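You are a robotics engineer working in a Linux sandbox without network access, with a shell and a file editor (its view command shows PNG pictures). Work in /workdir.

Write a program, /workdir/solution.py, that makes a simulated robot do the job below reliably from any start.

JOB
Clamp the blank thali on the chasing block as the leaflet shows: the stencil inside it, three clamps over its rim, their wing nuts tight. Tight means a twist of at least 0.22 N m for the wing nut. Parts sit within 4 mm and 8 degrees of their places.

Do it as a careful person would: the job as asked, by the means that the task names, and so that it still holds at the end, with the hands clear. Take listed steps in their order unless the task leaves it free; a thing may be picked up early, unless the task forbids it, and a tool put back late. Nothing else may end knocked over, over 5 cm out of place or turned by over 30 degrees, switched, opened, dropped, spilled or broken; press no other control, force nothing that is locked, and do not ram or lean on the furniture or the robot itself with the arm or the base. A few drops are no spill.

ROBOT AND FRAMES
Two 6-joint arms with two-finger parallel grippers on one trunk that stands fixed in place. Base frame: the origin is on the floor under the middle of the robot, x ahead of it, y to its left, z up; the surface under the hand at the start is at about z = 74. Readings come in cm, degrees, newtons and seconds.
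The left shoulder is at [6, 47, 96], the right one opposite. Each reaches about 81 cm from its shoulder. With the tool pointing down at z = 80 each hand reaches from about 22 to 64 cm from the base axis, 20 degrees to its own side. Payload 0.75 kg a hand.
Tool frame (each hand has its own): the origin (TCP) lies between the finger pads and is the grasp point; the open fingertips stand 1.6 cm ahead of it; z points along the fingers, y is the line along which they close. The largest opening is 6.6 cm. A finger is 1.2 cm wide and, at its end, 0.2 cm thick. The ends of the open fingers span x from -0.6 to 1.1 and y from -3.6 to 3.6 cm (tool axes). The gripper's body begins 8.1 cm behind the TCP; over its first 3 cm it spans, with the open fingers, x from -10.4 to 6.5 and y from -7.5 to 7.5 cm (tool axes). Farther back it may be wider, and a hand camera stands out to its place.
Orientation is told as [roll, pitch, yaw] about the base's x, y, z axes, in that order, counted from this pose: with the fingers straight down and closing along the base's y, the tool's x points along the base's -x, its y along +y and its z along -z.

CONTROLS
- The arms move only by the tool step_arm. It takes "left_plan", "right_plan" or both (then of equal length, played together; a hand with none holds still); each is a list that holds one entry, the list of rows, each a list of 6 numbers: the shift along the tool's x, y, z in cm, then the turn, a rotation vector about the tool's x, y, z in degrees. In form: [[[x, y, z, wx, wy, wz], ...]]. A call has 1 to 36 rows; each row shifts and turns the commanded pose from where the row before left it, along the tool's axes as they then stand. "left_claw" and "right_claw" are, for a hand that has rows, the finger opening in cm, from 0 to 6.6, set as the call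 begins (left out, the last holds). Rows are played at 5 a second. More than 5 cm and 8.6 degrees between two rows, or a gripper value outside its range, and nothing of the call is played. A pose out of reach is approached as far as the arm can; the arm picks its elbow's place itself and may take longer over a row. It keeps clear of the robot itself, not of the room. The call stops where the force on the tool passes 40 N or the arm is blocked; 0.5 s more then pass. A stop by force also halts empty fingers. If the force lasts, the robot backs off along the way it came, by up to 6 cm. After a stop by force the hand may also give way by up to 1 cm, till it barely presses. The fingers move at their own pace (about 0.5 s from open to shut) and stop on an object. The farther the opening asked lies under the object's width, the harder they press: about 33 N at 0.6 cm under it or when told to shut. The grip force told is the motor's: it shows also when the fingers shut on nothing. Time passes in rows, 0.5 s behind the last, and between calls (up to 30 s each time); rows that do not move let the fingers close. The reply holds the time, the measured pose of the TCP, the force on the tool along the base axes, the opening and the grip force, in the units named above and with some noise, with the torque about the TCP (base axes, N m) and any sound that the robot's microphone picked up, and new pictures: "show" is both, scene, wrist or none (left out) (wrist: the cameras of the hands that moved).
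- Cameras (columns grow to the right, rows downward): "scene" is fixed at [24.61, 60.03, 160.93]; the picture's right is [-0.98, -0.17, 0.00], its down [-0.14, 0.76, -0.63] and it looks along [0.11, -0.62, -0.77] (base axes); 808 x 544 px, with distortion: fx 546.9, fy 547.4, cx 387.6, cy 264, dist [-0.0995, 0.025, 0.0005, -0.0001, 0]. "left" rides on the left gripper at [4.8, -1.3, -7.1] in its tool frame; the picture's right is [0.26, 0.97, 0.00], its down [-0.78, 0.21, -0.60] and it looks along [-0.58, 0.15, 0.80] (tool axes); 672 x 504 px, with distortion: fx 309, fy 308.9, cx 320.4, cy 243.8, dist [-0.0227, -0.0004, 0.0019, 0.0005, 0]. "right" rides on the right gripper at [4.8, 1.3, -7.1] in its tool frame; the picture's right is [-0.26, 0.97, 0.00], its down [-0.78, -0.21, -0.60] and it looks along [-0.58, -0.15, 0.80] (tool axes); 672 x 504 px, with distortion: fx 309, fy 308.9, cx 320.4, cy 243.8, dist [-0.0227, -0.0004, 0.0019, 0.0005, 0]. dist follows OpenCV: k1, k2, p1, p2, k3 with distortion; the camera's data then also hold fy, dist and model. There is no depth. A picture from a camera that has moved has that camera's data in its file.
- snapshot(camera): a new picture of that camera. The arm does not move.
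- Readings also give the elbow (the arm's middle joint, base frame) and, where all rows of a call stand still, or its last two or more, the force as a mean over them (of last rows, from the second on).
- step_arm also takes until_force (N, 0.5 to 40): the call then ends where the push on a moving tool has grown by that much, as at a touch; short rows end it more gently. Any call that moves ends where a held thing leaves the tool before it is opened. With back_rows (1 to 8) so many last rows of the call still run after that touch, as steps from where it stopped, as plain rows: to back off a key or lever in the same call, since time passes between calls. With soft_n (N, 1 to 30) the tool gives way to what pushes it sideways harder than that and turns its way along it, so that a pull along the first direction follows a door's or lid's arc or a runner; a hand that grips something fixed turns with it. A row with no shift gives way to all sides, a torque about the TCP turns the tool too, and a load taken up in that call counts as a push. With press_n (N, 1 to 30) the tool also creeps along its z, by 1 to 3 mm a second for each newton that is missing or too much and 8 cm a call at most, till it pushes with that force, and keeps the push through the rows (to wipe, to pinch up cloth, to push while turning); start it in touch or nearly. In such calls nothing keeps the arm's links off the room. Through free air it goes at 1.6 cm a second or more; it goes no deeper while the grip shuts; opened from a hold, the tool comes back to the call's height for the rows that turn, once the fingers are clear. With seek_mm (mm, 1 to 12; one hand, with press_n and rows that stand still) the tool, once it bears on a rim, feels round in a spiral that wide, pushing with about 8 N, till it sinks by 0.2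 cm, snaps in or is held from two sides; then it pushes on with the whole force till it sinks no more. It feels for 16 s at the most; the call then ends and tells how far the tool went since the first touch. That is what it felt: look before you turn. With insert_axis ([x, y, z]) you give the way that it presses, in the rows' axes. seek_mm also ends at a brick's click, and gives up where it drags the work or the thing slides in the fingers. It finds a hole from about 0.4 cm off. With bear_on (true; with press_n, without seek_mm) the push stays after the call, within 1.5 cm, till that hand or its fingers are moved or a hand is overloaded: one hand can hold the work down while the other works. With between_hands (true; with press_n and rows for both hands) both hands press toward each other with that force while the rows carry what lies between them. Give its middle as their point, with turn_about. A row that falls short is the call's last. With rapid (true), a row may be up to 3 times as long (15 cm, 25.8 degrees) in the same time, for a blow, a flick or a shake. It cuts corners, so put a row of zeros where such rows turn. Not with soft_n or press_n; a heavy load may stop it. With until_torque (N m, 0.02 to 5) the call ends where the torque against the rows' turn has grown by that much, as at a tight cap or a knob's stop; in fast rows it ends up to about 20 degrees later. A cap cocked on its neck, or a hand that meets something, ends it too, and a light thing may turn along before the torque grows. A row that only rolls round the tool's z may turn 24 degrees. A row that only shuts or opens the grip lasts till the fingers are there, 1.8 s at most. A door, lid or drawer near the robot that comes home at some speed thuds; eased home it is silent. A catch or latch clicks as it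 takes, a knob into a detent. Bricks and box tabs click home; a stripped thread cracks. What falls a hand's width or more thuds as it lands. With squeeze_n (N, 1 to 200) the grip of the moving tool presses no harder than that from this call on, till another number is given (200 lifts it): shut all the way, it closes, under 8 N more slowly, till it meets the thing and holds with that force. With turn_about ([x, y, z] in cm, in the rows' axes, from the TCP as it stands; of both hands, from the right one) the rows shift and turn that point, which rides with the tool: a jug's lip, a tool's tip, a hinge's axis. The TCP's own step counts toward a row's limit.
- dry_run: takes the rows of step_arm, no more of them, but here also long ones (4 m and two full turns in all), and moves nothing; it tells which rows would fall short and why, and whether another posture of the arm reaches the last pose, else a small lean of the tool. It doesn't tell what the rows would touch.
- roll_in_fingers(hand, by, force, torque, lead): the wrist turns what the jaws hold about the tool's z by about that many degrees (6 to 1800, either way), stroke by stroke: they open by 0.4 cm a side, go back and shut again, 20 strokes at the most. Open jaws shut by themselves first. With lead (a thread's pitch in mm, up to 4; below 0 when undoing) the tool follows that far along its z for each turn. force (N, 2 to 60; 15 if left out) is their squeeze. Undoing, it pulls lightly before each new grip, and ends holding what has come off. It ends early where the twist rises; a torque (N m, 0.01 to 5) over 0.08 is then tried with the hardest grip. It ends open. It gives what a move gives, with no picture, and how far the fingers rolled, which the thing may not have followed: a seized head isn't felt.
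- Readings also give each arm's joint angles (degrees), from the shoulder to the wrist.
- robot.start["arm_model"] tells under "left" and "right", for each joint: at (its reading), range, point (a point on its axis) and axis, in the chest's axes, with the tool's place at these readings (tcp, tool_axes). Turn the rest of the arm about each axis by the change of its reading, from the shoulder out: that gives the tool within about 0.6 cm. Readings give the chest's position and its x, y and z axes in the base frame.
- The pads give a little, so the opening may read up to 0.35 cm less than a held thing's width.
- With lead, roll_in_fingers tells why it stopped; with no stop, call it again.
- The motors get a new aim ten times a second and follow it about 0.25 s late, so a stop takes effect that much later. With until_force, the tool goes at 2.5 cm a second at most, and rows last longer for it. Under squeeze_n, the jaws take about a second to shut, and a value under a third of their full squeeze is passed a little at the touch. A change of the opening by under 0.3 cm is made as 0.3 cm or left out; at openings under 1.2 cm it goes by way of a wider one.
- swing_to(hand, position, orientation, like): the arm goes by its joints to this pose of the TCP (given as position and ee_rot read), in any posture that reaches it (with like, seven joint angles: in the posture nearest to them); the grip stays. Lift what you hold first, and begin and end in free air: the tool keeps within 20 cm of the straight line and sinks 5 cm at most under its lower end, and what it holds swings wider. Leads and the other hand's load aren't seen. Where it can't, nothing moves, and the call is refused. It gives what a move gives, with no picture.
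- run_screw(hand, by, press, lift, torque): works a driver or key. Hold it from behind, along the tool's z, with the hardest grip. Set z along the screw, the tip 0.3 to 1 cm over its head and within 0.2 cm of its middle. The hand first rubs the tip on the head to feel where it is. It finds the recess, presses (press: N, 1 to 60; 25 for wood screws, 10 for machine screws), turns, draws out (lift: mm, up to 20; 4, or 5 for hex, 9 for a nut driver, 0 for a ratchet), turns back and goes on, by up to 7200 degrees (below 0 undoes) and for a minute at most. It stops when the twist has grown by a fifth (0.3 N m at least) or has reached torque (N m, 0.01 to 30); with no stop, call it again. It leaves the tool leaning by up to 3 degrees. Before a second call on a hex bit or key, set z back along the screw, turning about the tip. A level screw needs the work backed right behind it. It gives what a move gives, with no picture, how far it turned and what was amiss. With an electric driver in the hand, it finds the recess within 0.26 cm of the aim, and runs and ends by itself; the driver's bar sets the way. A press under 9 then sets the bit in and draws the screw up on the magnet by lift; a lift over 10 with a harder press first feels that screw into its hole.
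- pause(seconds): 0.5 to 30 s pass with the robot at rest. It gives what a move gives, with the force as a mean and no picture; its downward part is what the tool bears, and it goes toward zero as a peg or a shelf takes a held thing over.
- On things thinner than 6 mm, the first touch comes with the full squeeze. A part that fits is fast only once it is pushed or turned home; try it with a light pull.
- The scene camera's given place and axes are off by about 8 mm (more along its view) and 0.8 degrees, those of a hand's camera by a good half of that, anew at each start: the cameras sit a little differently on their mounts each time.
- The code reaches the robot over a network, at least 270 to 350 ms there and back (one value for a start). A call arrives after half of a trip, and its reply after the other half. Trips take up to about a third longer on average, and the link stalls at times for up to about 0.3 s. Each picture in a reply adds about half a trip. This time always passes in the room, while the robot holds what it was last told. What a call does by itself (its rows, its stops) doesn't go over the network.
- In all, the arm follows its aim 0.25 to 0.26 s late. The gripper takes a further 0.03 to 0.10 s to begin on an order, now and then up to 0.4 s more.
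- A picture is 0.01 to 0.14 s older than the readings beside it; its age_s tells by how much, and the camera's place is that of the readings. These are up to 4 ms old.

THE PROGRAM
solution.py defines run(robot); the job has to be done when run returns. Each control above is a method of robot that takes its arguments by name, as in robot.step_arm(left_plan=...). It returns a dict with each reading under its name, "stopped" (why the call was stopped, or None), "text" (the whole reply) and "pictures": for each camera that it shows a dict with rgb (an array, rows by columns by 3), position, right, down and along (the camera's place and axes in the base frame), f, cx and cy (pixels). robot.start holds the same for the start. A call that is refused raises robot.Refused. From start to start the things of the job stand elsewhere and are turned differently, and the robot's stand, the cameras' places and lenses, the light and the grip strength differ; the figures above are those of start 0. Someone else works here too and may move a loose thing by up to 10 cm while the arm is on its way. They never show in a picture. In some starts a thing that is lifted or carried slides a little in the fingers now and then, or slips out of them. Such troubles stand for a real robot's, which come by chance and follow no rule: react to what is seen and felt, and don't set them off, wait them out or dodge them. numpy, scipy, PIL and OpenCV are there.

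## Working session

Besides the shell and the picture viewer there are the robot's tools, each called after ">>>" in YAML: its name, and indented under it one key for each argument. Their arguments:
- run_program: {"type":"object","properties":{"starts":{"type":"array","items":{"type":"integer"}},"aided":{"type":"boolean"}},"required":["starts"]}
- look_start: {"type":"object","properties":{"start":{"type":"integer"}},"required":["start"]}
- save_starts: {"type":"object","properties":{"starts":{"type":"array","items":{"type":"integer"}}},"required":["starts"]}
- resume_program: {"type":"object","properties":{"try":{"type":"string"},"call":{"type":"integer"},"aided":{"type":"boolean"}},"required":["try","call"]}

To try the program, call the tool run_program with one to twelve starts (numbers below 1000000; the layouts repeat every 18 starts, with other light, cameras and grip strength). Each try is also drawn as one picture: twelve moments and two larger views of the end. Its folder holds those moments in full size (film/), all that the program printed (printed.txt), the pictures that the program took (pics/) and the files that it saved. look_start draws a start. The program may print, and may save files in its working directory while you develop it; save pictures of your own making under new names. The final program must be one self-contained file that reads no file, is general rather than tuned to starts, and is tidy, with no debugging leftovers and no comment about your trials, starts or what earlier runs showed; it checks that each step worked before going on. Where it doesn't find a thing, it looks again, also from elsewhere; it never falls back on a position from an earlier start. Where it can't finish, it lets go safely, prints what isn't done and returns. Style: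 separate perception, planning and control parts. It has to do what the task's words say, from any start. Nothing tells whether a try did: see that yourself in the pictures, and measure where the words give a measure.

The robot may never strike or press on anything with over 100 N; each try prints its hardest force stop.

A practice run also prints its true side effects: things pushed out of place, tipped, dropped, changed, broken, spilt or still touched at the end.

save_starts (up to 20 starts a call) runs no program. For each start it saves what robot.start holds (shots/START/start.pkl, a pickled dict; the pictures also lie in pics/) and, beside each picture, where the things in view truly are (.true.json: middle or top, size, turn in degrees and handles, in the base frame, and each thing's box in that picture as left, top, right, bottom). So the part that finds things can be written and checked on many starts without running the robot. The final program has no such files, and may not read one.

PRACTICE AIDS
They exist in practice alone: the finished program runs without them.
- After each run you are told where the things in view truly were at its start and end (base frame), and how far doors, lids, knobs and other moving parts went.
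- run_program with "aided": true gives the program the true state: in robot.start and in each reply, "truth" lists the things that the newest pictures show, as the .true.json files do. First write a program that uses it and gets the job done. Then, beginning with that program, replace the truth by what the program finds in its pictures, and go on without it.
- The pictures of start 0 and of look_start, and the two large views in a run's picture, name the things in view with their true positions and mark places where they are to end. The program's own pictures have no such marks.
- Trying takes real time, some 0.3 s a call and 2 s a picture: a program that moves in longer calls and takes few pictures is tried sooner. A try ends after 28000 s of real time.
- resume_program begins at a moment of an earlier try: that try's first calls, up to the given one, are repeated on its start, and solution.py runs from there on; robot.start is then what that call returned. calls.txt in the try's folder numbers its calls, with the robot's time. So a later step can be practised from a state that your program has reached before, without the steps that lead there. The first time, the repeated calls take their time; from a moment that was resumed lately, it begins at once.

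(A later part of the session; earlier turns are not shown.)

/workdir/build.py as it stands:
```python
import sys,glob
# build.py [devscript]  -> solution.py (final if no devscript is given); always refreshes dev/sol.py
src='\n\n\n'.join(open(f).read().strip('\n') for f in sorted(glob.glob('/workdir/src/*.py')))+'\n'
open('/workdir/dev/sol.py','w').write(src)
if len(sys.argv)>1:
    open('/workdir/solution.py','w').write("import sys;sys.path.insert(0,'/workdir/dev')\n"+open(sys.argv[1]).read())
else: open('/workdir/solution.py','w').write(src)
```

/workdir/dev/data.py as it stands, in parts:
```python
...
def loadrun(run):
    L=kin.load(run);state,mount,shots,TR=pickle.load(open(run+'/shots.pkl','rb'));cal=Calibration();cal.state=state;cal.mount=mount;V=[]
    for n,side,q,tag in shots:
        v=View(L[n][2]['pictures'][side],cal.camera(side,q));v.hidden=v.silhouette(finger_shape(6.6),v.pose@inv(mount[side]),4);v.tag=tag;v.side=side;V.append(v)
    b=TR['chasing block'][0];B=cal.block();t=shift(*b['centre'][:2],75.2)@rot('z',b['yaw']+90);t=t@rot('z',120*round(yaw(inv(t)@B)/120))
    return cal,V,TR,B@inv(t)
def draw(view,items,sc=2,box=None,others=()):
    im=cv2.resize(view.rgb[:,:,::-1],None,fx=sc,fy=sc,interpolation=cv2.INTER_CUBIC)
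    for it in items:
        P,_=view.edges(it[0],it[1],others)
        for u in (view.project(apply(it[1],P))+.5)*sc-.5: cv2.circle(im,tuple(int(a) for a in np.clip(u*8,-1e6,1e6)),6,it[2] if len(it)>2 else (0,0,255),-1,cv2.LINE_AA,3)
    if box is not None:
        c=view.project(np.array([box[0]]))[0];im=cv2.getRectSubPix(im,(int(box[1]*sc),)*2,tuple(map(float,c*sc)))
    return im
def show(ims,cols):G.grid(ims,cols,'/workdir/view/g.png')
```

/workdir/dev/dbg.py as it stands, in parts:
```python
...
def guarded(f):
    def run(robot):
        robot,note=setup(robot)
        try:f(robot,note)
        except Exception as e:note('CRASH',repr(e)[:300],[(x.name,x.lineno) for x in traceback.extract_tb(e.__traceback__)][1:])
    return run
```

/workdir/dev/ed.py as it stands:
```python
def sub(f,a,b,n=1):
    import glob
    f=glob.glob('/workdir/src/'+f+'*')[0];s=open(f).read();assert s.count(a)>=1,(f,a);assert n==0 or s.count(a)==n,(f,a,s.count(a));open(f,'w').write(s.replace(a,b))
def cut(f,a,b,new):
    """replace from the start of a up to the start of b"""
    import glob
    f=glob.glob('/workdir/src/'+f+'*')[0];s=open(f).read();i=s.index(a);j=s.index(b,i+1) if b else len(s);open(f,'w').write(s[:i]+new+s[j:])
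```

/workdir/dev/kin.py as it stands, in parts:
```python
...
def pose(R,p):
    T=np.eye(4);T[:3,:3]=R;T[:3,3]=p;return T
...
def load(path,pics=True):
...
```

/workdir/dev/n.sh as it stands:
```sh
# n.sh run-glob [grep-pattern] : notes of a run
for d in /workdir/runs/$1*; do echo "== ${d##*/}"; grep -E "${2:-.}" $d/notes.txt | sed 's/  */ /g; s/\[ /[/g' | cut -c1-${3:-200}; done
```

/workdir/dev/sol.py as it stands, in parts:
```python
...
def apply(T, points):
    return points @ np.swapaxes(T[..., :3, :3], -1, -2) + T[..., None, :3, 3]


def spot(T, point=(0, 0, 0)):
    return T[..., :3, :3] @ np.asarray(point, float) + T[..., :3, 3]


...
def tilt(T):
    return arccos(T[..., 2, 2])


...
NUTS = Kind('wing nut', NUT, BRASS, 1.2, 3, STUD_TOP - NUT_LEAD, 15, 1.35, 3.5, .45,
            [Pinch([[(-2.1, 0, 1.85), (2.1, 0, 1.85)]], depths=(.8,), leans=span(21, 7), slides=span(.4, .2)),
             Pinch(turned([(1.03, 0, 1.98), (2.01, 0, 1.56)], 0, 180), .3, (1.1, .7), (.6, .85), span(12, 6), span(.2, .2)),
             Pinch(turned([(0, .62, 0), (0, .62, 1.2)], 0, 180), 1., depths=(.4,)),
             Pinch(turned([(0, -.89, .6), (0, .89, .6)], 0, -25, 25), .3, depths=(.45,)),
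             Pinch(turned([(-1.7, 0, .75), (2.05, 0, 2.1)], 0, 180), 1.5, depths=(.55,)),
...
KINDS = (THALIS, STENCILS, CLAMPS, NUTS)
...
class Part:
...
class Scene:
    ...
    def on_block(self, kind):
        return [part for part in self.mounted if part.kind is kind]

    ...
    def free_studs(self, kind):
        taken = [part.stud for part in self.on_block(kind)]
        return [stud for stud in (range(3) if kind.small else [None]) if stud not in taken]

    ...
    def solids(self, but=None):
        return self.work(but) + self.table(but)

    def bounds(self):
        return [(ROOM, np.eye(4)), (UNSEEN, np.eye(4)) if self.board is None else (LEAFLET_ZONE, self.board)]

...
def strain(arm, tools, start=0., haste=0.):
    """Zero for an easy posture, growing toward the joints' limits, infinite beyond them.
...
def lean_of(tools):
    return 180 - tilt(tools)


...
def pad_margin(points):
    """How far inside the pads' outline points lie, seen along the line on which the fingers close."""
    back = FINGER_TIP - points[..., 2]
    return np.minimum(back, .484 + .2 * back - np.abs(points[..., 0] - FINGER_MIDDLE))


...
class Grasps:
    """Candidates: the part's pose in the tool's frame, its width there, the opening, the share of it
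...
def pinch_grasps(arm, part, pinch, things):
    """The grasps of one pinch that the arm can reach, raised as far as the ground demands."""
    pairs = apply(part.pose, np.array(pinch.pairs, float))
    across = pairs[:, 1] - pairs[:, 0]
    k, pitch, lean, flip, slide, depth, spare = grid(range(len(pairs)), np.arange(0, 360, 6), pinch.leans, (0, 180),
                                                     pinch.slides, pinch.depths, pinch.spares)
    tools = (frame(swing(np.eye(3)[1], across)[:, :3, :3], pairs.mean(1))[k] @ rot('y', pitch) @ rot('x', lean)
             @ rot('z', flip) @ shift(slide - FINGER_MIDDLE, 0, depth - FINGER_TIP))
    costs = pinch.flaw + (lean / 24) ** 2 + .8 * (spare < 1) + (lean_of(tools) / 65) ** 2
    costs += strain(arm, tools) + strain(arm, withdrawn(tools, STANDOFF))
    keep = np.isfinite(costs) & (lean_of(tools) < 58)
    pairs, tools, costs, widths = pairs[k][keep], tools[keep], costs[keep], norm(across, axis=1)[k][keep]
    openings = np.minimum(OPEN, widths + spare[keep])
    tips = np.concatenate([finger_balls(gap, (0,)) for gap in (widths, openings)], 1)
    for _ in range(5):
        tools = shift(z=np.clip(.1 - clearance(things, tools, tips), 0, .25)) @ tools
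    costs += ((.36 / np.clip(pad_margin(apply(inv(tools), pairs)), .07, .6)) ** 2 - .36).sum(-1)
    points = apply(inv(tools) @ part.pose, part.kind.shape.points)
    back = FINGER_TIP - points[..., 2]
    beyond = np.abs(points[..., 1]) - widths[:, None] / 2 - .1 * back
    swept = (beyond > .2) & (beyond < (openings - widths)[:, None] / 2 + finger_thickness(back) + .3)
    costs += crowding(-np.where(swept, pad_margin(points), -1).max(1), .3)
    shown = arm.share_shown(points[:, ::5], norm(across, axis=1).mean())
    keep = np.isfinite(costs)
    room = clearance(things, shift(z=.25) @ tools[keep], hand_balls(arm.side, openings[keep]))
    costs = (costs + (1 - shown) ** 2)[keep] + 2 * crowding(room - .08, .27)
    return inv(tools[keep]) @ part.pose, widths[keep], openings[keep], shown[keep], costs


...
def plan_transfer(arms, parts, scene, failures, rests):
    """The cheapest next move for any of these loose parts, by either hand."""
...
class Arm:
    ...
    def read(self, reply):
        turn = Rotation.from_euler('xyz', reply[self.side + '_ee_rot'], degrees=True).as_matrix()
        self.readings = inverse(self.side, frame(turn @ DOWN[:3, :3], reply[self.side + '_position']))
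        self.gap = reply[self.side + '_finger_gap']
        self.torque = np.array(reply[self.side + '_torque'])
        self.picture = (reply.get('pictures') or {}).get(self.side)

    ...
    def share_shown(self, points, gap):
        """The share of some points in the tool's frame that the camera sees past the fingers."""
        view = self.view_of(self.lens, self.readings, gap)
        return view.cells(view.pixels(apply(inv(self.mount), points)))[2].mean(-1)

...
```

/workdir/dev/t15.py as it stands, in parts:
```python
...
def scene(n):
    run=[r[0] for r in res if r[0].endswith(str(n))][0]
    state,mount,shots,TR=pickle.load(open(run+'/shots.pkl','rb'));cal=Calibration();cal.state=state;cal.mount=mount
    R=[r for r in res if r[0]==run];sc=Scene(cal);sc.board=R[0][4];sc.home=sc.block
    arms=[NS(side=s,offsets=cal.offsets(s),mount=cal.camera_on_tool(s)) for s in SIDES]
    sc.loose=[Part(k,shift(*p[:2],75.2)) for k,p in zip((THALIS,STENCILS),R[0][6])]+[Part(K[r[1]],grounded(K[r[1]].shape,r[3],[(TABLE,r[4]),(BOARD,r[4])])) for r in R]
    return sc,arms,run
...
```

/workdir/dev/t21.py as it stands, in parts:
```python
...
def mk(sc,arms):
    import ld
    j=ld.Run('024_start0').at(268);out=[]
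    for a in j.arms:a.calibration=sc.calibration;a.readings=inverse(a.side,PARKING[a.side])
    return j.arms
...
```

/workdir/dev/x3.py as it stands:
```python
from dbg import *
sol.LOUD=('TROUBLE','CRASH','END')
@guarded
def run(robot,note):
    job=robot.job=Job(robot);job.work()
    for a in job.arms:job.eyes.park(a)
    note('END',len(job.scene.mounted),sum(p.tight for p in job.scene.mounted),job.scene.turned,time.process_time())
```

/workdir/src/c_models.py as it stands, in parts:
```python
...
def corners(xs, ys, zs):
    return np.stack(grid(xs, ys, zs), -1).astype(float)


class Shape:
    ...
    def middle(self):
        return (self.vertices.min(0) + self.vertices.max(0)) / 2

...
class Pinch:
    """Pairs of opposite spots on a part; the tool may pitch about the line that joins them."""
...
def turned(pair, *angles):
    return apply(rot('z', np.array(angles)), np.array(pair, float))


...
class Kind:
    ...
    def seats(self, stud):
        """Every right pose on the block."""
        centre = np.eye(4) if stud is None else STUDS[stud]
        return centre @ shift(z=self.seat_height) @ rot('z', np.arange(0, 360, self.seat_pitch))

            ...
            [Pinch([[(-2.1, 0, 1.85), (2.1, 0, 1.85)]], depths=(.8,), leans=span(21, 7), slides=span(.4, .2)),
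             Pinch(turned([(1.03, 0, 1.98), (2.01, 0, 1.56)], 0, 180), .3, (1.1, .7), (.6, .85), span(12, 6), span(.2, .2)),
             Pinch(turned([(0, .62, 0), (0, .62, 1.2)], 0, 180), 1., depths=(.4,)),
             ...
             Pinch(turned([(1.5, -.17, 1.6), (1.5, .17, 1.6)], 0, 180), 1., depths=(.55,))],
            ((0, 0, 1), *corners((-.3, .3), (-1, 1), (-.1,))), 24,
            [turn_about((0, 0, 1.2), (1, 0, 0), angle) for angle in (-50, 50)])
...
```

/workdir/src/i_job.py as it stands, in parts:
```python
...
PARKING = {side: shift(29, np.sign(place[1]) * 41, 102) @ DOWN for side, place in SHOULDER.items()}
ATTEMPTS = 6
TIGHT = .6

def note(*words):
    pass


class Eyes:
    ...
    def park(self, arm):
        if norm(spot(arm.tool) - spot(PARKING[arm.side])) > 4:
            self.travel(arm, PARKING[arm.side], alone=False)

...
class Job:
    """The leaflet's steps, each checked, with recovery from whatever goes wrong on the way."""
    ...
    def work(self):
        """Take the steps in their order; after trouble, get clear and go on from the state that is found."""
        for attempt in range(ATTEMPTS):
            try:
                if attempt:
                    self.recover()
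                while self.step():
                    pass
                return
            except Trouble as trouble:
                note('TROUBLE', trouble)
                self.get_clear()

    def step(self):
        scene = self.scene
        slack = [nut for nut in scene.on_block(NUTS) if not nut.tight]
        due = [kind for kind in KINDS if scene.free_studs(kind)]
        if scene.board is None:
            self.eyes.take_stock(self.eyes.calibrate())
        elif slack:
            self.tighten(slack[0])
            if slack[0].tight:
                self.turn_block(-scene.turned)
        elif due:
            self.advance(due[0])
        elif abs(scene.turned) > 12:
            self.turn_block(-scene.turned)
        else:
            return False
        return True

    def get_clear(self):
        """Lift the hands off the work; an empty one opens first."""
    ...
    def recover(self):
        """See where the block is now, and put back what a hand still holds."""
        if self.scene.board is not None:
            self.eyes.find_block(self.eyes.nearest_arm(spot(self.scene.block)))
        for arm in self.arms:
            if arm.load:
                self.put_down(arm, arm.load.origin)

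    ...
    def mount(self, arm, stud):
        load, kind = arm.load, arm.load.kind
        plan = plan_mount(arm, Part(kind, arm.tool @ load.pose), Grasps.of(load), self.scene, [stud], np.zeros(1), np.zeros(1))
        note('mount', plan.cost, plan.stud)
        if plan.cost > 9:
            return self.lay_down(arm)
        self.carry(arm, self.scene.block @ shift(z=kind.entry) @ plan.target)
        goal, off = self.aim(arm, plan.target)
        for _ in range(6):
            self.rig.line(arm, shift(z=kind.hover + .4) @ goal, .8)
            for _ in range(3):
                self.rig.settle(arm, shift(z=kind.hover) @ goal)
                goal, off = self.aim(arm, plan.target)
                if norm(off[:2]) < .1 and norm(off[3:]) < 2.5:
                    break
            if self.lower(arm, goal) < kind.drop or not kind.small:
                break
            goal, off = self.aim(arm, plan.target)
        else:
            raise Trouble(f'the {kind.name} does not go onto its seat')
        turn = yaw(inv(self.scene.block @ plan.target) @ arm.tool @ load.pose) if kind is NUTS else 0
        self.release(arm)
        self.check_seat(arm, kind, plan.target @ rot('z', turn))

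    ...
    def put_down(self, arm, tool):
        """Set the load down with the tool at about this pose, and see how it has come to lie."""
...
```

```bash
cd /workdir/dev && python3 - <<'E'
from t15 import *
ims=[]
for n in ('18','26','31','35','20','14'):
    sc,arms,run=scene(n);cal,V,TR,E=loadrun(run)
    for p in sc.loose:
        if p.kind is NUTS and (tilt(p.pose)>110 or (n=='14' and 80<tilt(p.pose)<90)):
            P=inv(sc.board)@p.pose
            print(n,round(tilt(p.pose)),'board',spot(P,NUT.middle).round(1),'up in nut',P[2,:3].round(2),'axis',P[:3,2].round(2),'z base/top/wings',apply(P,np.array([(0,0,0),(0,0,1.2),(-1.9,0,2.2),(1.9,0,2.2)]))[:,2].round(2))
            vs=[v for v in V if isinstance(v.tag,tuple) and norm(spot(E,v.tag[1])-p.middle)<1.5][1:3]
            ims+=[draw(v,[(p.kind.shape,p.pose)],1.4,(p.middle,170)) for v in vs]
show(ims,6)
E
```

```text
18 136 board [-16.4  17.5  -0.2] up in nut [-0.    0.69 -0.72] axis [-0.64 -0.27 -0.72] z base/top/wings [ 0.66 -0.21 -0.93 -0.93]
26 134 board [-16.6  24.5  -0.2] up in nut [ 0.02  0.72 -0.7 ] axis [-0.63  0.34 -0.7 ] z base/top/wings [ 0.61 -0.22 -0.95 -0.89]
26 114 board [-10.   26.1   0.7] up in nut [ 0.01 -0.91 -0.41] axis [ 0.45 -0.8  -0.41] z base/top/wings [1.24 0.75 0.32 0.36]
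31 142 board [-16.4  24.5  -0.1] up in nut [ 0.01  0.62 -0.79] axis [-0.62 -0.   -0.79] z base/top/wings [ 0.8  -0.14 -0.94 -0.91]
31 115 board [-9.8 19.5  0.7] up in nut [ 0.    0.91 -0.41] axis [-0.53  0.74 -0.41] z base/top/wings [1.24 0.75 0.33 0.33]
35 138 board [-10.2  35.5   0.6] up in nut [ 0.39 -0.54 -0.75] axis [ 0.66 -0.08 -0.75] z base/top/wings [ 1.54  0.64 -0.86  0.63]
20 115 board [-11.4  25.5   0.7] up in nut [-0.    0.9  -0.43] axis [ 0.9  -0.04 -0.43] z base/top/wings [1.25 0.74 0.32 0.31]
14 88 board [-12.8  37.2  -0.2] up in nut [0.38 0.92 0.04] axis [-0.54 -0.84  0.04] z base/top/wings [-0.25 -0.21 -0.89  0.55]
```

View /workdir/view/g.png

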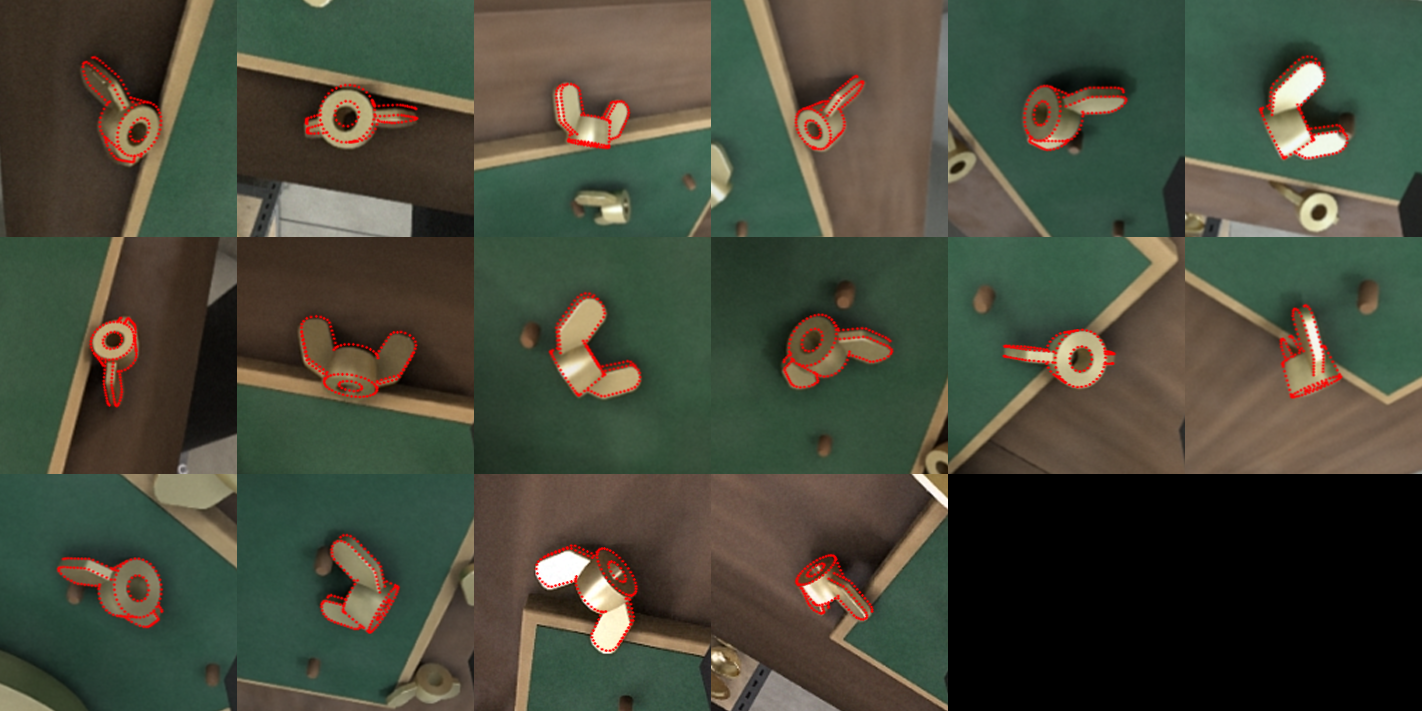

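```bash
cd /workdir/dev && cat > e1.py <<'E'
from ed import *
sub('g',"    shown = arm.share_shown(points[:, ::5], norm(across, axis=1).mean())\n","    shown = np.maximum(arm.share_shown(points[:, ::5], norm(across, axis=1).mean()), not part.kind.small)\n")
sub('c',"             Pinch(turned([(1.03,","             Pinch([[(-1.9, 0, 1.25), (1.9, 0, 1.25)]], 1.2, (1.6,), (.55, .8)),\n             Pinch(turned([(1.03,")
E
python3 e1.py; cd ..; python3 build.py dev/x3.py; cd dev; cat > t22.py <<'E'
from t21 import *
for n in ('18','26','31','35','20'):
    sc,arms,run=scene(n);arms=mk(sc,arms)
    sc.mounted=[Part(k,k.seats(s)[0],s) for k in KINDS[:3] for s in sc.free_studs(k)];sc.loose=[p for p in sc.loose if p.kind is NUTS]
    for q in sc.loose:
        if tilt(q.pose)<110:continue
        out=n+f' {tilt(q.pose):.0f} {q.middle.round()}';a=arms[0]
        for P in NUTS.pinches:
            g=Grasps(*pinch_grasps(a,q,P,sc.bounds()+sc.solids(q)));
            if not np.isfinite(g.costs).any():out+=' none;';continue
            g=g[g.costs.argmin()];m=pad_margin(apply(g.grips,np.array(P.pairs,float)));m=m[m.min(1).argmax()];T=q.pose@inv(g.grips)
            out+=f" w{g.widths:.1f} {g.costs:.1f} L{lean_of(T):.0f} m{m.min():.2f} st{strain(a,T):.1f};"
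        print(out,flush=True)
E
python3 t22.py
```

```text
18 136 [24. 16. 75.] w4.2 2.9 L6 m0.36 st0.1; w3.8 53.4 L6 m-0.39 st0.0; none; none; w1.8 53.4 L34 m-0.69 st0.0; w4.0 18.3 L14 m0.13 st0.0; none; none;
26 134 [36. 18. 75.] w4.2 3.9 L9 m0.30 st0.1; w3.8 8.4 L45 m0.21 st0.4; w1.1 8.2 L45 m0.20 st0.9; w1.2 2.7 L46 m0.40 st0.0; w1.8 4.6 L42 m0.22 st0.0; w4.0 21.6 L18 m0.11 st0.1; w2.5 30.3 L35 m-0.37 st0.2; none;
26 114 [42. 19. 76.] w4.2 1.4 L1 m0.35 st0.0; w3.8 1.3 L1 m0.59 st0.0; w1.1 3.1 L4 m0.25 st0.0; w1.2 2.3 L24 m0.40 st0.0; none; w4.0 6.1 L7 m0.24 st0.0; w2.5 23.9 L8 m0.08 st0.0; none;
31 142 [25. 21. 75.] w4.2 1.0 L1 m0.42 st0.2; w3.8 1.3 L6 m0.64 st0.0; none; none; w1.8 54.0 L31 m-0.52 st0.0; w4.0 11.7 L15 m0.16 st0.0; none; none;
31 115 [31. 16. 76.] w4.2 1.2 L0 m0.37 st0.0; w3.8 1.2 L0 m0.61 st0.0; w1.1 3.8 L3 m0.23 st0.0; w1.2 2.6 L35 m0.40 st0.0; none; w4.0 7.7 L8 m0.21 st0.0; w2.5 23.0 L9 m0.08 st0.1; none;
35 138 [42. 31. 76.] w4.2 2.3 L16 m0.31 st0.2; w3.8 2.1 L24 m0.55 st0.0; none; w1.2 3.7 L34 m0.24 st0.0; w1.8 1.1 L19 m0.44 st0.0; w4.0 1.7 L10 m0.55 st0.0; w2.5 29.4 L24 m-0.00 st0.0; w0.3 2.1 L17 m0.50 st0.1;
20 115 [40. 20. 76.] w4.2 1.3 L0 m0.36 st0.0; w3.8 1.2 L0 m0.61 st0.0; w1.1 3.5 L4 m0.26 st0.0; w1.2 2.3 L25 m0.40 st0.0; none; w4.0 8.6 L8 m0.19 st0.0; w2.5 28.2 L14 m-0.08 st0.0; none;
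```

```bash
cd /workdir/dev && cat > e1.py <<'E'
from ed import *
sub('c',"((0, 0, 1), *corners((-.3, .3), (-1, 1), (-.1,))), 24,","((0, 0, 1), (0, .91, -.41), (0, -.91, -.41), *corners((-.3, 0, .3), (-1, 1), (-.1,))), 24,")
sub('i',"ATTEMPTS = 6\n","STEPS = 36\n")
cut('i',"        for attempt in range(ATTEMPTS):","    def step",'''        shaken = False
        for _ in range(STEPS):
            try:
                if shaken:
                    self.recover()
                shaken = False
                if not self.step():
                    return
            except Trouble as trouble:
                note('TROUBLE', trouble)
                shaken = True
                self.get_clear()

    def finish(self):
        """Set down whatever is still held, and take both hands away."""
        for arm in self.arms:
            with suppress(Trouble):
                if arm.load:
                    self.put_down(arm, arm.load.origin)
        self.get_clear()
        for arm in self.arms:
            with suppress(Trouble):
                self.eyes.park(arm)

    def undone(self):
        scene = self.scene
        left = [f'{len(scene.free_studs(kind))} {kind.name} not in place' for kind in KINDS if scene.free_studs(kind)]
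        left += ['1 wing nut not tight' for nut in scene.on_block(NUTS) if not nut.tight]
        return left + ['the block not turned back'] * (scene.home is not None and abs(scene.turned) > 12)

''')
sub('i',"if plan.cost > 9:","if plan.cost > 9 + 2 * self.rests:")
s=open('/workdir/src/i_job.py').read()
open('/workdir/src/i_job.py','w').write(s.rstrip()+'''


def run(robot):
    job = Job(robot)
    job.work()
    job.finish()
    undone = job.undone()
    print('Not done: ' + '; '.join(undone) if undone else 'The thali is clamped, with all three wing nuts tight.')
''')
E
python3 e1.py; cat > x3.py <<'E'
from dbg import *
sol.LOUD=('CRASH','END')
@guarded
def run(robot,note):
    job=robot.job=Job(robot);job.work();job.finish()
    note('END',job.undone(),round(time.process_time()))
E
cd ..; python3 build.py dev/x3.py; cd dev; python3 - <<'E'
from t21 import *
for n in ('18','31'):
    sc,arms,run=scene(n);arms=mk(sc,arms)
    sc.mounted=[Part(k,k.seats(s)[0],s) for k in KINDS[:3] for s in sc.free_studs(k)];sc.loose=[p for p in sc.loose if p.kind is NUTS]
    for q in sc.loose:
        if tilt(q.pose)<110:continue
        t=time.time();p=plan_transfer(arms,[q],sc,[],0);print(n,tilt(q.pose),p.cost,p.seated,p.grasp.widths,tilt(p.target),time.time()-t)
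E
sed -n 1,200p kin.py | grep -n "class Rec" -A32
```

```text
18 136.10808531359257 11.344313258318522 False 4.200000000000001 95.71059313749964 2.7140536308288574
31 141.82142309095875 10.061081635958873 False 4.2 95.71059313749964 1.526102066040039
31 114.50135521954235 8.700814629446173 False 4.2 95.71059313749964 1.7376337051391602
33:class Rec:
34-    def __init__(s,robot):
35-        s.r=robot;s.start=robot.start;s.Refused=robot.Refused;s.f=open('log.pkl','wb');s.n=0;s.tag=None;s.dump('start',{},robot.start)
36-    def dump(s,name,kw,r):
37-        r=dict(r)
38-        if r.get('pictures'):
39-            r['pictures']={c:{k:(v if k!='rgb' else cv2.imencode('.png',v)[1]) for k,v in p.items()} for c,p in r['pictures'].items()}
40-        pickle.dump((name,kw,r,s.tag),s.f);s.f.flush()
41-    def __getattr__(s,name):
42-        def f(**kw):
43-            r=s.last=getattr(s.r,name)(**kw);s.n+=1;s.dump(name,kw,r);return r
44-        return f
45-def load(path,pics=True):
46-    out=[]
47-    with open(path+'/log.pkl','rb') as f:
48-        while True:
49-            try:e=pickle.load(f)
50-            except EOFError:return out
51-            if pics:
52-                for p in (e[2].get('pictures') or {}).values():p['rgb']=cv2.imdecode(p['rgb'],1)
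53-            out.append(e)
54-def look(d,roll=0):
55-    """tool rotation with z along d, by the least turn from straight down"""
56-    d=np.array(d,float);d/=np.linalg.norm(d);a=np.cross([0,0,-1.],d);n=np.linalg.norm(a)
57-    return (rv(a/n*np.degrees(np.arctan2(n,-d[2]))) if n>1e-9 else np.eye(3))@Rz(roll)@DOWN
58-class Arm:
59-    def __init__(s,robot,h):
60-        s.robot=robot;s.h=h;s.r=robot.start;s.cmd=meas(s.r,h)
61-    def rows(s,Ts,step=3,turn=7):
62-        rows=[];A=s.cmd
63-        for B in Ts:
64-            if ik(s.h,B) is None: raise Exception(f'unreachable {B}')
65-            v=rvec(A[:3,:3].T@B[:3,:3]);dp=B[:3,3]-A[:3,3]
```

>>> run_program:
  starts: [0,1,2,3,5,6,12,13,14,26,27,35]
  aided: true

```text
start 0: the program ran to its end; ended at 1949 s after 718 calls; force stops 0; side effects: none; picture: runs/025_start0/film.png
truly, at the start (base frame, cm): chasing block middle [40.7, -2.1, 79.9], turned -92.0 degrees; blank brass thali middle [47.6, 25.2, 76.2], turned -2.0 degrees; leaf stencil middle [49.0, -35.6, 76.9], turned 60.0 degrees; step clamp middle [36.0, -20.3, 75.8], turned 1.0 degrees; step clamp middle [25.7, -26.1, 75.8], turned 95.0 degrees; step clamp middle [25.6, -36.9, 75.1], turned -55.0 degrees; wing nut middle [24.5, 15.9, 75.0], turned -69.0 degrees; wing nut middle [23.0, 26.3, 74.8], turned -70.0 degrees; wing nut middle [31.1, 18.2, 76.0], turned -132.0 degrees; chasing set board middle [40.2, -2.0, 76.2], turned -92.0 degrees
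truly, at the end (base frame, cm): chasing block middle [41.0, -2.1, 79.9], turned -92.0 degrees; blank brass thali middle [41.0, -2.0, 81.0], turned -44.0 degrees; leaf stencil middle [41.1, -2.0, 82.0], turned 103.0 degrees; step clamp middle [35.5, -10.9, 81.3], turned -122.0 degrees; step clamp middle [51.2, -2.5, 81.3], turned -2.0 degrees; step clamp middle [36.1, 7.1, 81.3], turned 118.0 degrees; wing nut middle [35.6, -10.8, 84.1], turned -46.0 degrees; wing nut middle [51.3, -2.4, 84.1], turned 177.0 degrees; wing nut middle [36.1, 7.0, 84.1], turned -62.0 degrees
718 CRASH TypeError("can't multiply sequence by non-int of type 'numpy.bool'") [('run', 7), ('undone', 1788)]

start 1: the program ran to its end; ended at 1852 s after 703 calls; force stops 0; side effects: none; picture: runs/025_start1/film.png
truly, at the start (base frame, cm): chasing block middle [41.6, -6.6, 79.9], turned -90.0 degrees; blank brass thali middle [45.3, 24.7, 76.2], turned 105.0 degrees; leaf stencil middle [50.6, -39.8, 76.9], turned 167.0 degrees; step clamp middle [25.3, -38.8, 75.2], turned -59.0 degrees; step clamp middle [37.1, -25.7, 75.8], turned 122.0 degrees; step clamp middle [37.3, -33.2, 75.8], turned -74.0 degrees; wing nut middle [41.2, 11.3, 76.0], turned 1.0 degrees; wing nut middle [26.0, 31.2, 74.8], turned 156.0 degrees; wing nut middle [29.6, 19.9, 76.0], turned -92.0 degrees; chasing set board middle [41.1, -6.6, 76.2], turned -90.0 degrees; chasing block leaflet middle [72.5, 2.4, 87.3], turned -103.0 degrees
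truly, at the end (base frame, cm): chasing block middle [41.8, -6.7, 79.9], turned -90.0 degrees; blank brass thali middle [42.0, -6.7, 81.0], turned 54.0 degrees; leaf stencil middle [42.0, -6.5, 82.0], turned -166.0 degrees; step clamp middle [52.1, -6.8, 81.3], turned 1.0 degrees; step clamp middle [36.7, 2.2, 81.3], turned 118.0 degrees; step clamp middle [36.7, -15.6, 81.3], turned -119.0 degrees; wing nut middle [36.6, -15.6, 84.1], turned -66.0 degrees; wing nut middle [52.1, -6.7, 84.1], turned -34.0 degrees; wing nut middle [36.7, 2.2, 84.1], turned -85.0 degrees; chasing set board middle [41.1, -6.6, 76.2], turned -90.0 degrees
703 CRASH TypeError("can't multiply sequence by non-int of type 'numpy.bool'") [('run', 7), ('undone', 1788)]

start 2: the program ran to its end; ended at 2638 s after 1000 calls; force stops 1, the hardest at 40 N; side effects: none; picture: runs/025_start2/film.png
truly, at the start (base frame, cm): chasing block middle [52.1, -5.4, 79.9], turned -90.0 degrees; blank brass thali middle [56.1, 20.1, 76.2], turned -90.0 degrees; leaf stencil middle [57.4, -30.4, 76.9], turned -90.0 degrees; step clamp middle [36.7, -23.6, 75.1], turned -173.0 degrees; step clamp middle [35.8, -40.4, 75.1], turned -116.0 degrees; step clamp middle [45.9, -42.5, 75.2], turned 72.0 degrees; wing nut middle [35.5, 27.9, 75.0], turned 177.0 degrees; wing nut middle [34.7, 19.2, 74.9], turned 10.0 degrees; wing nut middle [40.3, 20.1, 75.9], turned 88.0 degrees; chasing set board middle [51.6, -5.4, 76.2], turned -90.0 degrees
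truly, at the end (base frame, cm): chasing block middle [52.1, -5.9, 79.9], turned -98.0 degrees; blank brass thali middle [52.4, -5.9, 81.0], turned -152.0 degrees; leaf stencil middle [52.2, -5.8, 82.0], turned -52.0 degrees; step clamp middle [45.9, -14.1, 81.3], turned -130.0 degrees; step clamp middle [48.3, 3.6, 81.3], turned 115.0 degrees; step clamp middle [62.3, -7.3, 81.3], turned -8.0 degrees; wing nut middle [48.2, 3.6, 84.1], turned 180.0 degrees; wing nut middle [45.8, -14.1, 84.1], turned 12.0 degrees; wing nut middle [62.3, -7.3, 84.1], turned -133.0 degrees
1000 CRASH TypeError("can't multiply sequence by non-int of type 'numpy.bool'") [('run', 7), ('undone', 1788)]

start 3: the program ran to its end; ended at 2237 s after 869 calls; force stops 1, the hardest at 40 N; side effects: none; picture: runs/025_start3/film.png
truly, at the start (base frame, cm): chasing block middle [52.1, -5.4, 79.9], turned -90.0 degrees; blank brass thali middle [56.1, 20.1, 76.2], turned -90.0 degrees; leaf stencil middle [57.4, -30.4, 76.9], turned -90.0 degrees; step clamp middle [48.0, -44.8, 75.0], turned 30.0 degrees; step clamp middle [36.1, -34.0, 75.1], turned 148.0 degrees; step clamp middle [38.7, -23.5, 76.8], turned 145.0 degrees; wing nut middle [35.7, 21.2, 75.0], turned 128.0 degrees; wing nut middle [43.8, 19.6, 75.9], turned 118.0 degrees; wing nut middle [35.3, 29.4, 75.0], turned -173.0 degrees; chasing set board middle [51.6, -5.4, 76.2], turned -90.0 degrees
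truly, at the end (base frame, cm): chasing block middle [52.0, -5.4, 79.9], turned -86.0 degrees; blank brass thali middle [52.3, -5.4, 81.0], turned -135.0 degrees; leaf stencil middle [52.2, -5.4, 82.0], turned -41.0 degrees; step clamp middle [62.3, -4.7, 81.3], turned 8.0 degrees; step clamp middle [46.2, 3.1, 81.3], turned 122.0 degrees; step clamp middle [47.6, -14.7, 81.3], turned -118.0 degrees; wing nut middle [47.6, -14.7, 84.1], turned -34.0 degrees; wing nut middle [46.2, 3.1, 84.1], turned 48.0 degrees; wing nut middle [62.3, -4.7, 84.1], turned 179.0 degrees
869 CRASH TypeError("can't multiply sequence by non-int of type 'numpy.bool'") [('run', 7), ('undone', 1788)]

start 5: the simulator could not run this start; take another

start 6: the program ran to its end; ended at 1825 s after 688 calls; force stops 0; side effects: none; picture: runs/025_start6/film.png
truly, at the start (base frame, cm): chasing block middle [47.1, -0.4, 79.9], turned -90.0 degrees; blank brass thali middle [51.5, 27.2, 76.2], turned 2.0 degrees; leaf stencil middle [52.0, -33.7, 76.9], turned 96.0 degrees; step clamp middle [30.3, 4.4, 75.0], turned 121.0 degrees; step clamp middle [32.0, -36.3, 74.8], turned -38.0 degrees; step clamp middle [31.6, -22.2, 75.1], turned -125.0 degrees; wing nut middle [35.9, 37.8, 74.7], turned 171.0 degrees; wing nut middle [29.9, 13.2, 74.9], turned -25.0 degrees; wing nut middle [29.9, -8.0, 74.9], turned 111.0 degrees; chasing set board middle [46.6, -0.4, 76.2], turned -90.0 degrees
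truly, at the end (base frame, cm): chasing block middle [47.5, -0.4, 79.9], turned -89.0 degrees; blank brass thali middle [47.6, -0.4, 81.0], turned -27.0 degrees; leaf stencil middle [47.8, -0.3, 82.0], turned 166.0 degrees; step clamp middle [57.8, -0.3, 81.3], turned 0.0 degrees; step clamp middle [42.2, 8.4, 81.3], turned 119.0 degrees; step clamp middle [42.6, -9.4, 81.3], turned -121.0 degrees; wing nut middle [57.8, -0.2, 84.1], turned 58.0 degrees; wing nut middle [42.5, -9.4, 84.1], turned 47.0 degrees; wing nut middle [42.3, 8.5, 84.1], turned 127.0 degrees
688 CRASH TypeError("can't multiply sequence by non-int of type 'numpy.bool'") [('run', 7), ('undone', 1788)]

start 12: the program ran to its end; ended at 2196 s after 866 calls; force stops 1, the hardest at 40 N; side effects: none; picture: runs/025_start12/film.png
truly, at the start (base frame, cm): chasing block middle [57.1, -0.4, 79.9], turned -90.0 degrees; blank brass thali middle [62.6, 28.8, 76.2], turned 80.0 degrees; leaf stencil middle [63.2, -34.4, 76.9], turned 166.0 degrees; step clamp middle [39.1, 0.8, 74.6], turned -67.0 degrees; step clamp middle [39.6, -27.5, 75.2], turned -18.0 degrees; step clamp middle [42.3, -37.0, 74.6], turned 146.0 degrees; wing nut middle [43.6, 31.6, 76.0], turned 134.0 degrees; wing nut middle [44.6, 24.2, 76.0], turned 27.0 degrees; wing nut middle [40.7, 16.7, 75.0], turned 61.0 degrees; chasing set board middle [56.6, -0.4, 76.2], turned -90.0 degrees
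truly, at the end (base frame, cm): chasing block middle [57.0, -0.5, 79.9], turned -92.0 degrees; blank brass thali middle [57.2, -0.5, 81.0], turned 29.0 degrees; leaf stencil middle [57.3, -0.5, 82.0], turned -137.0 degrees; step clamp middle [52.2, 8.7, 81.3], turned 121.0 degrees; step clamp middle [67.3, -0.8, 81.3], turned -2.0 degrees; step clamp middle [51.5, -9.2, 81.3], turned -123.0 degrees; wing nut middle [67.3, -0.8, 84.1], turned 156.0 degrees; wing nut middle [52.1, 8.6, 84.1], turned -36.0 degrees; wing nut middle [51.5, -9.2, 84.1], turned -40.0 degrees
866 CRASH TypeError("can't multiply sequence by non-int of type 'numpy.bool'") [('run', 7), ('undone', 1788)]

start 13: the simulator could not run this start; take another

start 14: the program ran to its end; ended at 2049 s after 779 calls; force stops 1, the hardest at 40 N; side effects: none; picture: runs/025_start14/film.png
truly, at the start (base frame, cm): chasing block middle [42.3, -6.6, 79.9], turned -90.0 degrees; blank brass thali middle [45.3, 28.5, 76.2], turned -101.0 degrees; leaf stencil middle [47.5, -31.6, 76.9], turned -90.0 degrees; step clamp middle [24.9, -33.0, 75.0], turned -109.0 degrees; step clamp middle [32.1, -28.2, 76.8], turned 0.0 degrees; step clamp middle [36.4, -37.7, 75.8], turned -90.0 degrees; wing nut middle [24.8, 18.7, 75.2], turned 54.0 degrees; wing nut middle [29.3, 30.6, 75.0], turned -32.0 degrees; wing nut middle [25.2, 10.4, 74.8], turned 85.0 degrees; chasing set board middle [41.8, -6.6, 76.2], turned -90.0 degrees; chasing block leaflet middle [70.5, -2.1, 87.3], turned -90.0 degrees
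truly, at the end (base frame, cm): chasing block middle [42.4, -6.7, 79.9], turned -89.0 degrees; blank brass thali middle [42.4, -6.6, 81.0], turned -116.0 degrees; leaf stencil middle [42.5, -6.6, 82.0], turned -74.0 degrees; step clamp middle [37.0, 2.1, 81.3], turned 122.0 degrees; step clamp middle [37.5, -15.7, 81.3], turned -119.0 degrees; wing nut middle [37.5, -15.7, 84.1], turned 33.0 degrees; wing nut middle [37.1, 2.1, 84.1], turned 80.0 degrees; chasing set board middle [41.8, -6.6, 76.2], turned -90.0 degrees
779 CRASH TypeError("can't multiply sequence by non-int of type 'numpy.bool'") [('run', 7), ('undone', 1788)]

start 26: the simulator could not run this start; take another

start 27: the program ran to its end; ended at 2312 s after 846 calls; force stops 0; side effects: none; picture: runs/025_start27/film.png
truly, at the start (base frame, cm): chasing block middle [37.1, -5.4, 79.9], turned -90.0 degrees; blank brass thali middle [41.1, 20.1, 76.2], turned -90.0 degrees; leaf stencil middle [42.4, -30.4, 76.9], turned -90.0 degrees; step clamp middle [20.2, -23.0, 74.6], turned 91.0 degrees; step clamp middle [23.5, -30.9, 76.8], turned -136.0 degrees; step clamp middle [30.5, -34.3, 76.8], turned 54.0 degrees; wing nut middle [24.3, 29.6, 76.0], turned -46.0 degrees; wing nut middle [28.5, 23.9, 75.9], turned -22.0 degrees; wing nut middle [23.2, 18.7, 75.9], turned -156.0 degrees; chasing set board middle [36.6, -5.4, 76.2], turned -90.0 degrees; chasing block leaflet middle [64.7, -7.4, 87.3], turned -88.0 degrees
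truly, at the end (base frame, cm): chasing block middle [37.2, -5.5, 79.9], turned -90.0 degrees; blank brass thali middle [37.2, -5.6, 81.0], turned -119.0 degrees; leaf stencil middle [37.3, -5.4, 82.0], turned -75.0 degrees; step clamp middle [47.5, -5.5, 81.3], turned 0.0 degrees; step clamp middle [32.0, -14.4, 81.3], turned -121.0 degrees; step clamp middle [32.1, 3.5, 81.3], turned 121.0 degrees; wing nut middle [32.1, 3.4, 84.1], turned -61.0 degrees; wing nut middle [47.5, -5.6, 84.1], turned -135.0 degrees; wing nut middle [32.0, -14.4, 84.1], turned 20.0 degrees; chasing set board middle [36.6, -5.4, 76.2], turned -90.0 degrees
846 CRASH TypeError("can't multiply sequence by non-int of type 'numpy.bool'") [('run', 7), ('undone', 1788)]

start 35: the program ran to its end; ended at 2209 s after 830 calls; force stops 0; side effects: none; picture: runs/025_start35/film.png
truly, at the start (base frame, cm): chasing block middle [51.6, -4.5, 79.9], turned -91.0 degrees; blank brass thali middle [60.9, 29.1, 76.2], turned 112.0 degrees; leaf stencil middle [56.4, -29.6, 76.9], turned -91.0 degrees; step clamp middle [45.0, -43.1, 75.0], turned -178.0 degrees; step clamp middle [32.7, -8.1, 75.0], turned 70.0 degrees; step clamp middle [34.7, -22.0, 75.7], turned -149.0 degrees; wing nut middle [41.7, 31.2, 75.7], turned 111.0 degrees; wing nut middle [40.2, 13.5, 76.0], turned 40.0 degrees; wing nut middle [34.5, 5.0, 74.9], turned 52.0 degrees; chasing set board middle [51.1, -4.5, 76.2], turned -91.0 degrees
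truly, at the end (base frame, cm): chasing block middle [51.9, -4.3, 79.9], turned -95.0 degrees; blank brass thali middle [51.9, -4.1, 81.0], turned 59.0 degrees; leaf stencil middle [51.9, -4.2, 82.0], turned -79.0 degrees; step clamp middle [46.0, -12.7, 81.3], turned -127.0 degrees; step clamp middle [47.5, 5.0, 81.3], turned 118.0 degrees; step clamp middle [62.2, -5.1, 81.3], turned -3.0 degrees; wing nut middle [46.0, -12.7, 84.1], turned 30.0 degrees; wing nut middle [47.4, 5.0, 84.1], turned -52.0 degrees; wing nut middle [62.1, -5.1, 84.1], turned 84.0 degrees
830 CRASH TypeError("can't multiply sequence by non-int of type 'numpy.bool'") [('run', 7), ('undone', 1788)]
```

```bash
cd /workdir; python3 - <<'E'
import sys;sys.path.insert(0,'dev')
from ed import *
sub('i',"""        return left + ['the block not turned back'] * (scene.home is not None and abs(scene.turned) > 12)""",
"""        return left + (['the block not turned back'] if scene.board is not None and abs(scene.turned) > 12 else [])""")
E
sh dev/n.sh 025 'TROUBLE|blocked|REST' 110; for d in runs/025*; do echo $d $(wc -l < $d/calls.txt) $(tail -1 $d/notes.txt | cut -c1-60); done 2>&1 | grep -v CRASH
```

```text
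== 025_start0
237 REST 3.94
547 TROUBLE the wing nut is no longer there
570 REST 7.60
== 025_start1
190 REST 4.00
415 REST 4.30
553 REST 7.98
== 025_start12
526 REST 4.27
674 REST 6.25
== 025_start13
== 025_start14
151 TROUBLE the clamp does not sit on its seat
203 TROUBLE the clamp does not sit on its seat
256 REST 7.28
617 REST 6.26
== 025_start2
77 TROUBLE the thali does not sit on its seat
272 TROUBLE the clamp does not sit on its seat
290 TROUBLE the block is not where it was
627 TROUBLE the block does not turn
810 REST 4.85
839 TROUBLE the wing nut does not sit on its seat
== 025_start26
== 025_start27
76 TROUBLE the stencil is no longer there
221 TROUBLE the wing nut has slipped
407 REST 7.26
550 REST 6.73
658 TROUBLE the wing nut does not go onto its seat
681 TROUBLE stopped on the way: stopped in row 1 (left hand): the held thing left the tool; the commanded pose
== 025_start3
715 REST 6.13
== 025_start35
250 REST 4.73
509 REST 7.13
676 REST 12.73
== 025_start5
== 025_start6
402 REST 7.03
557 REST 6.57
bash: line 129: runs/025_start13/calls.txt: No such file or directory
runs/025_start13 29 inspect thali [45. 32.25 76.02] 0.97 [45.02 32.08 75.33
bash: line 129: runs/025_start26/calls.txt: No such file or directory
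runs/025_start26 28 inspect thali [56.75 18.5 75.88] 0.95 [56.55 18.65 75.08
bash: line 129: runs/025_start5/calls.txt: No such file or directory
runs/025_start5 26 block 0.75 331 [-0.23 0.1 -0.2 0.05 0.26 -0.29]
```

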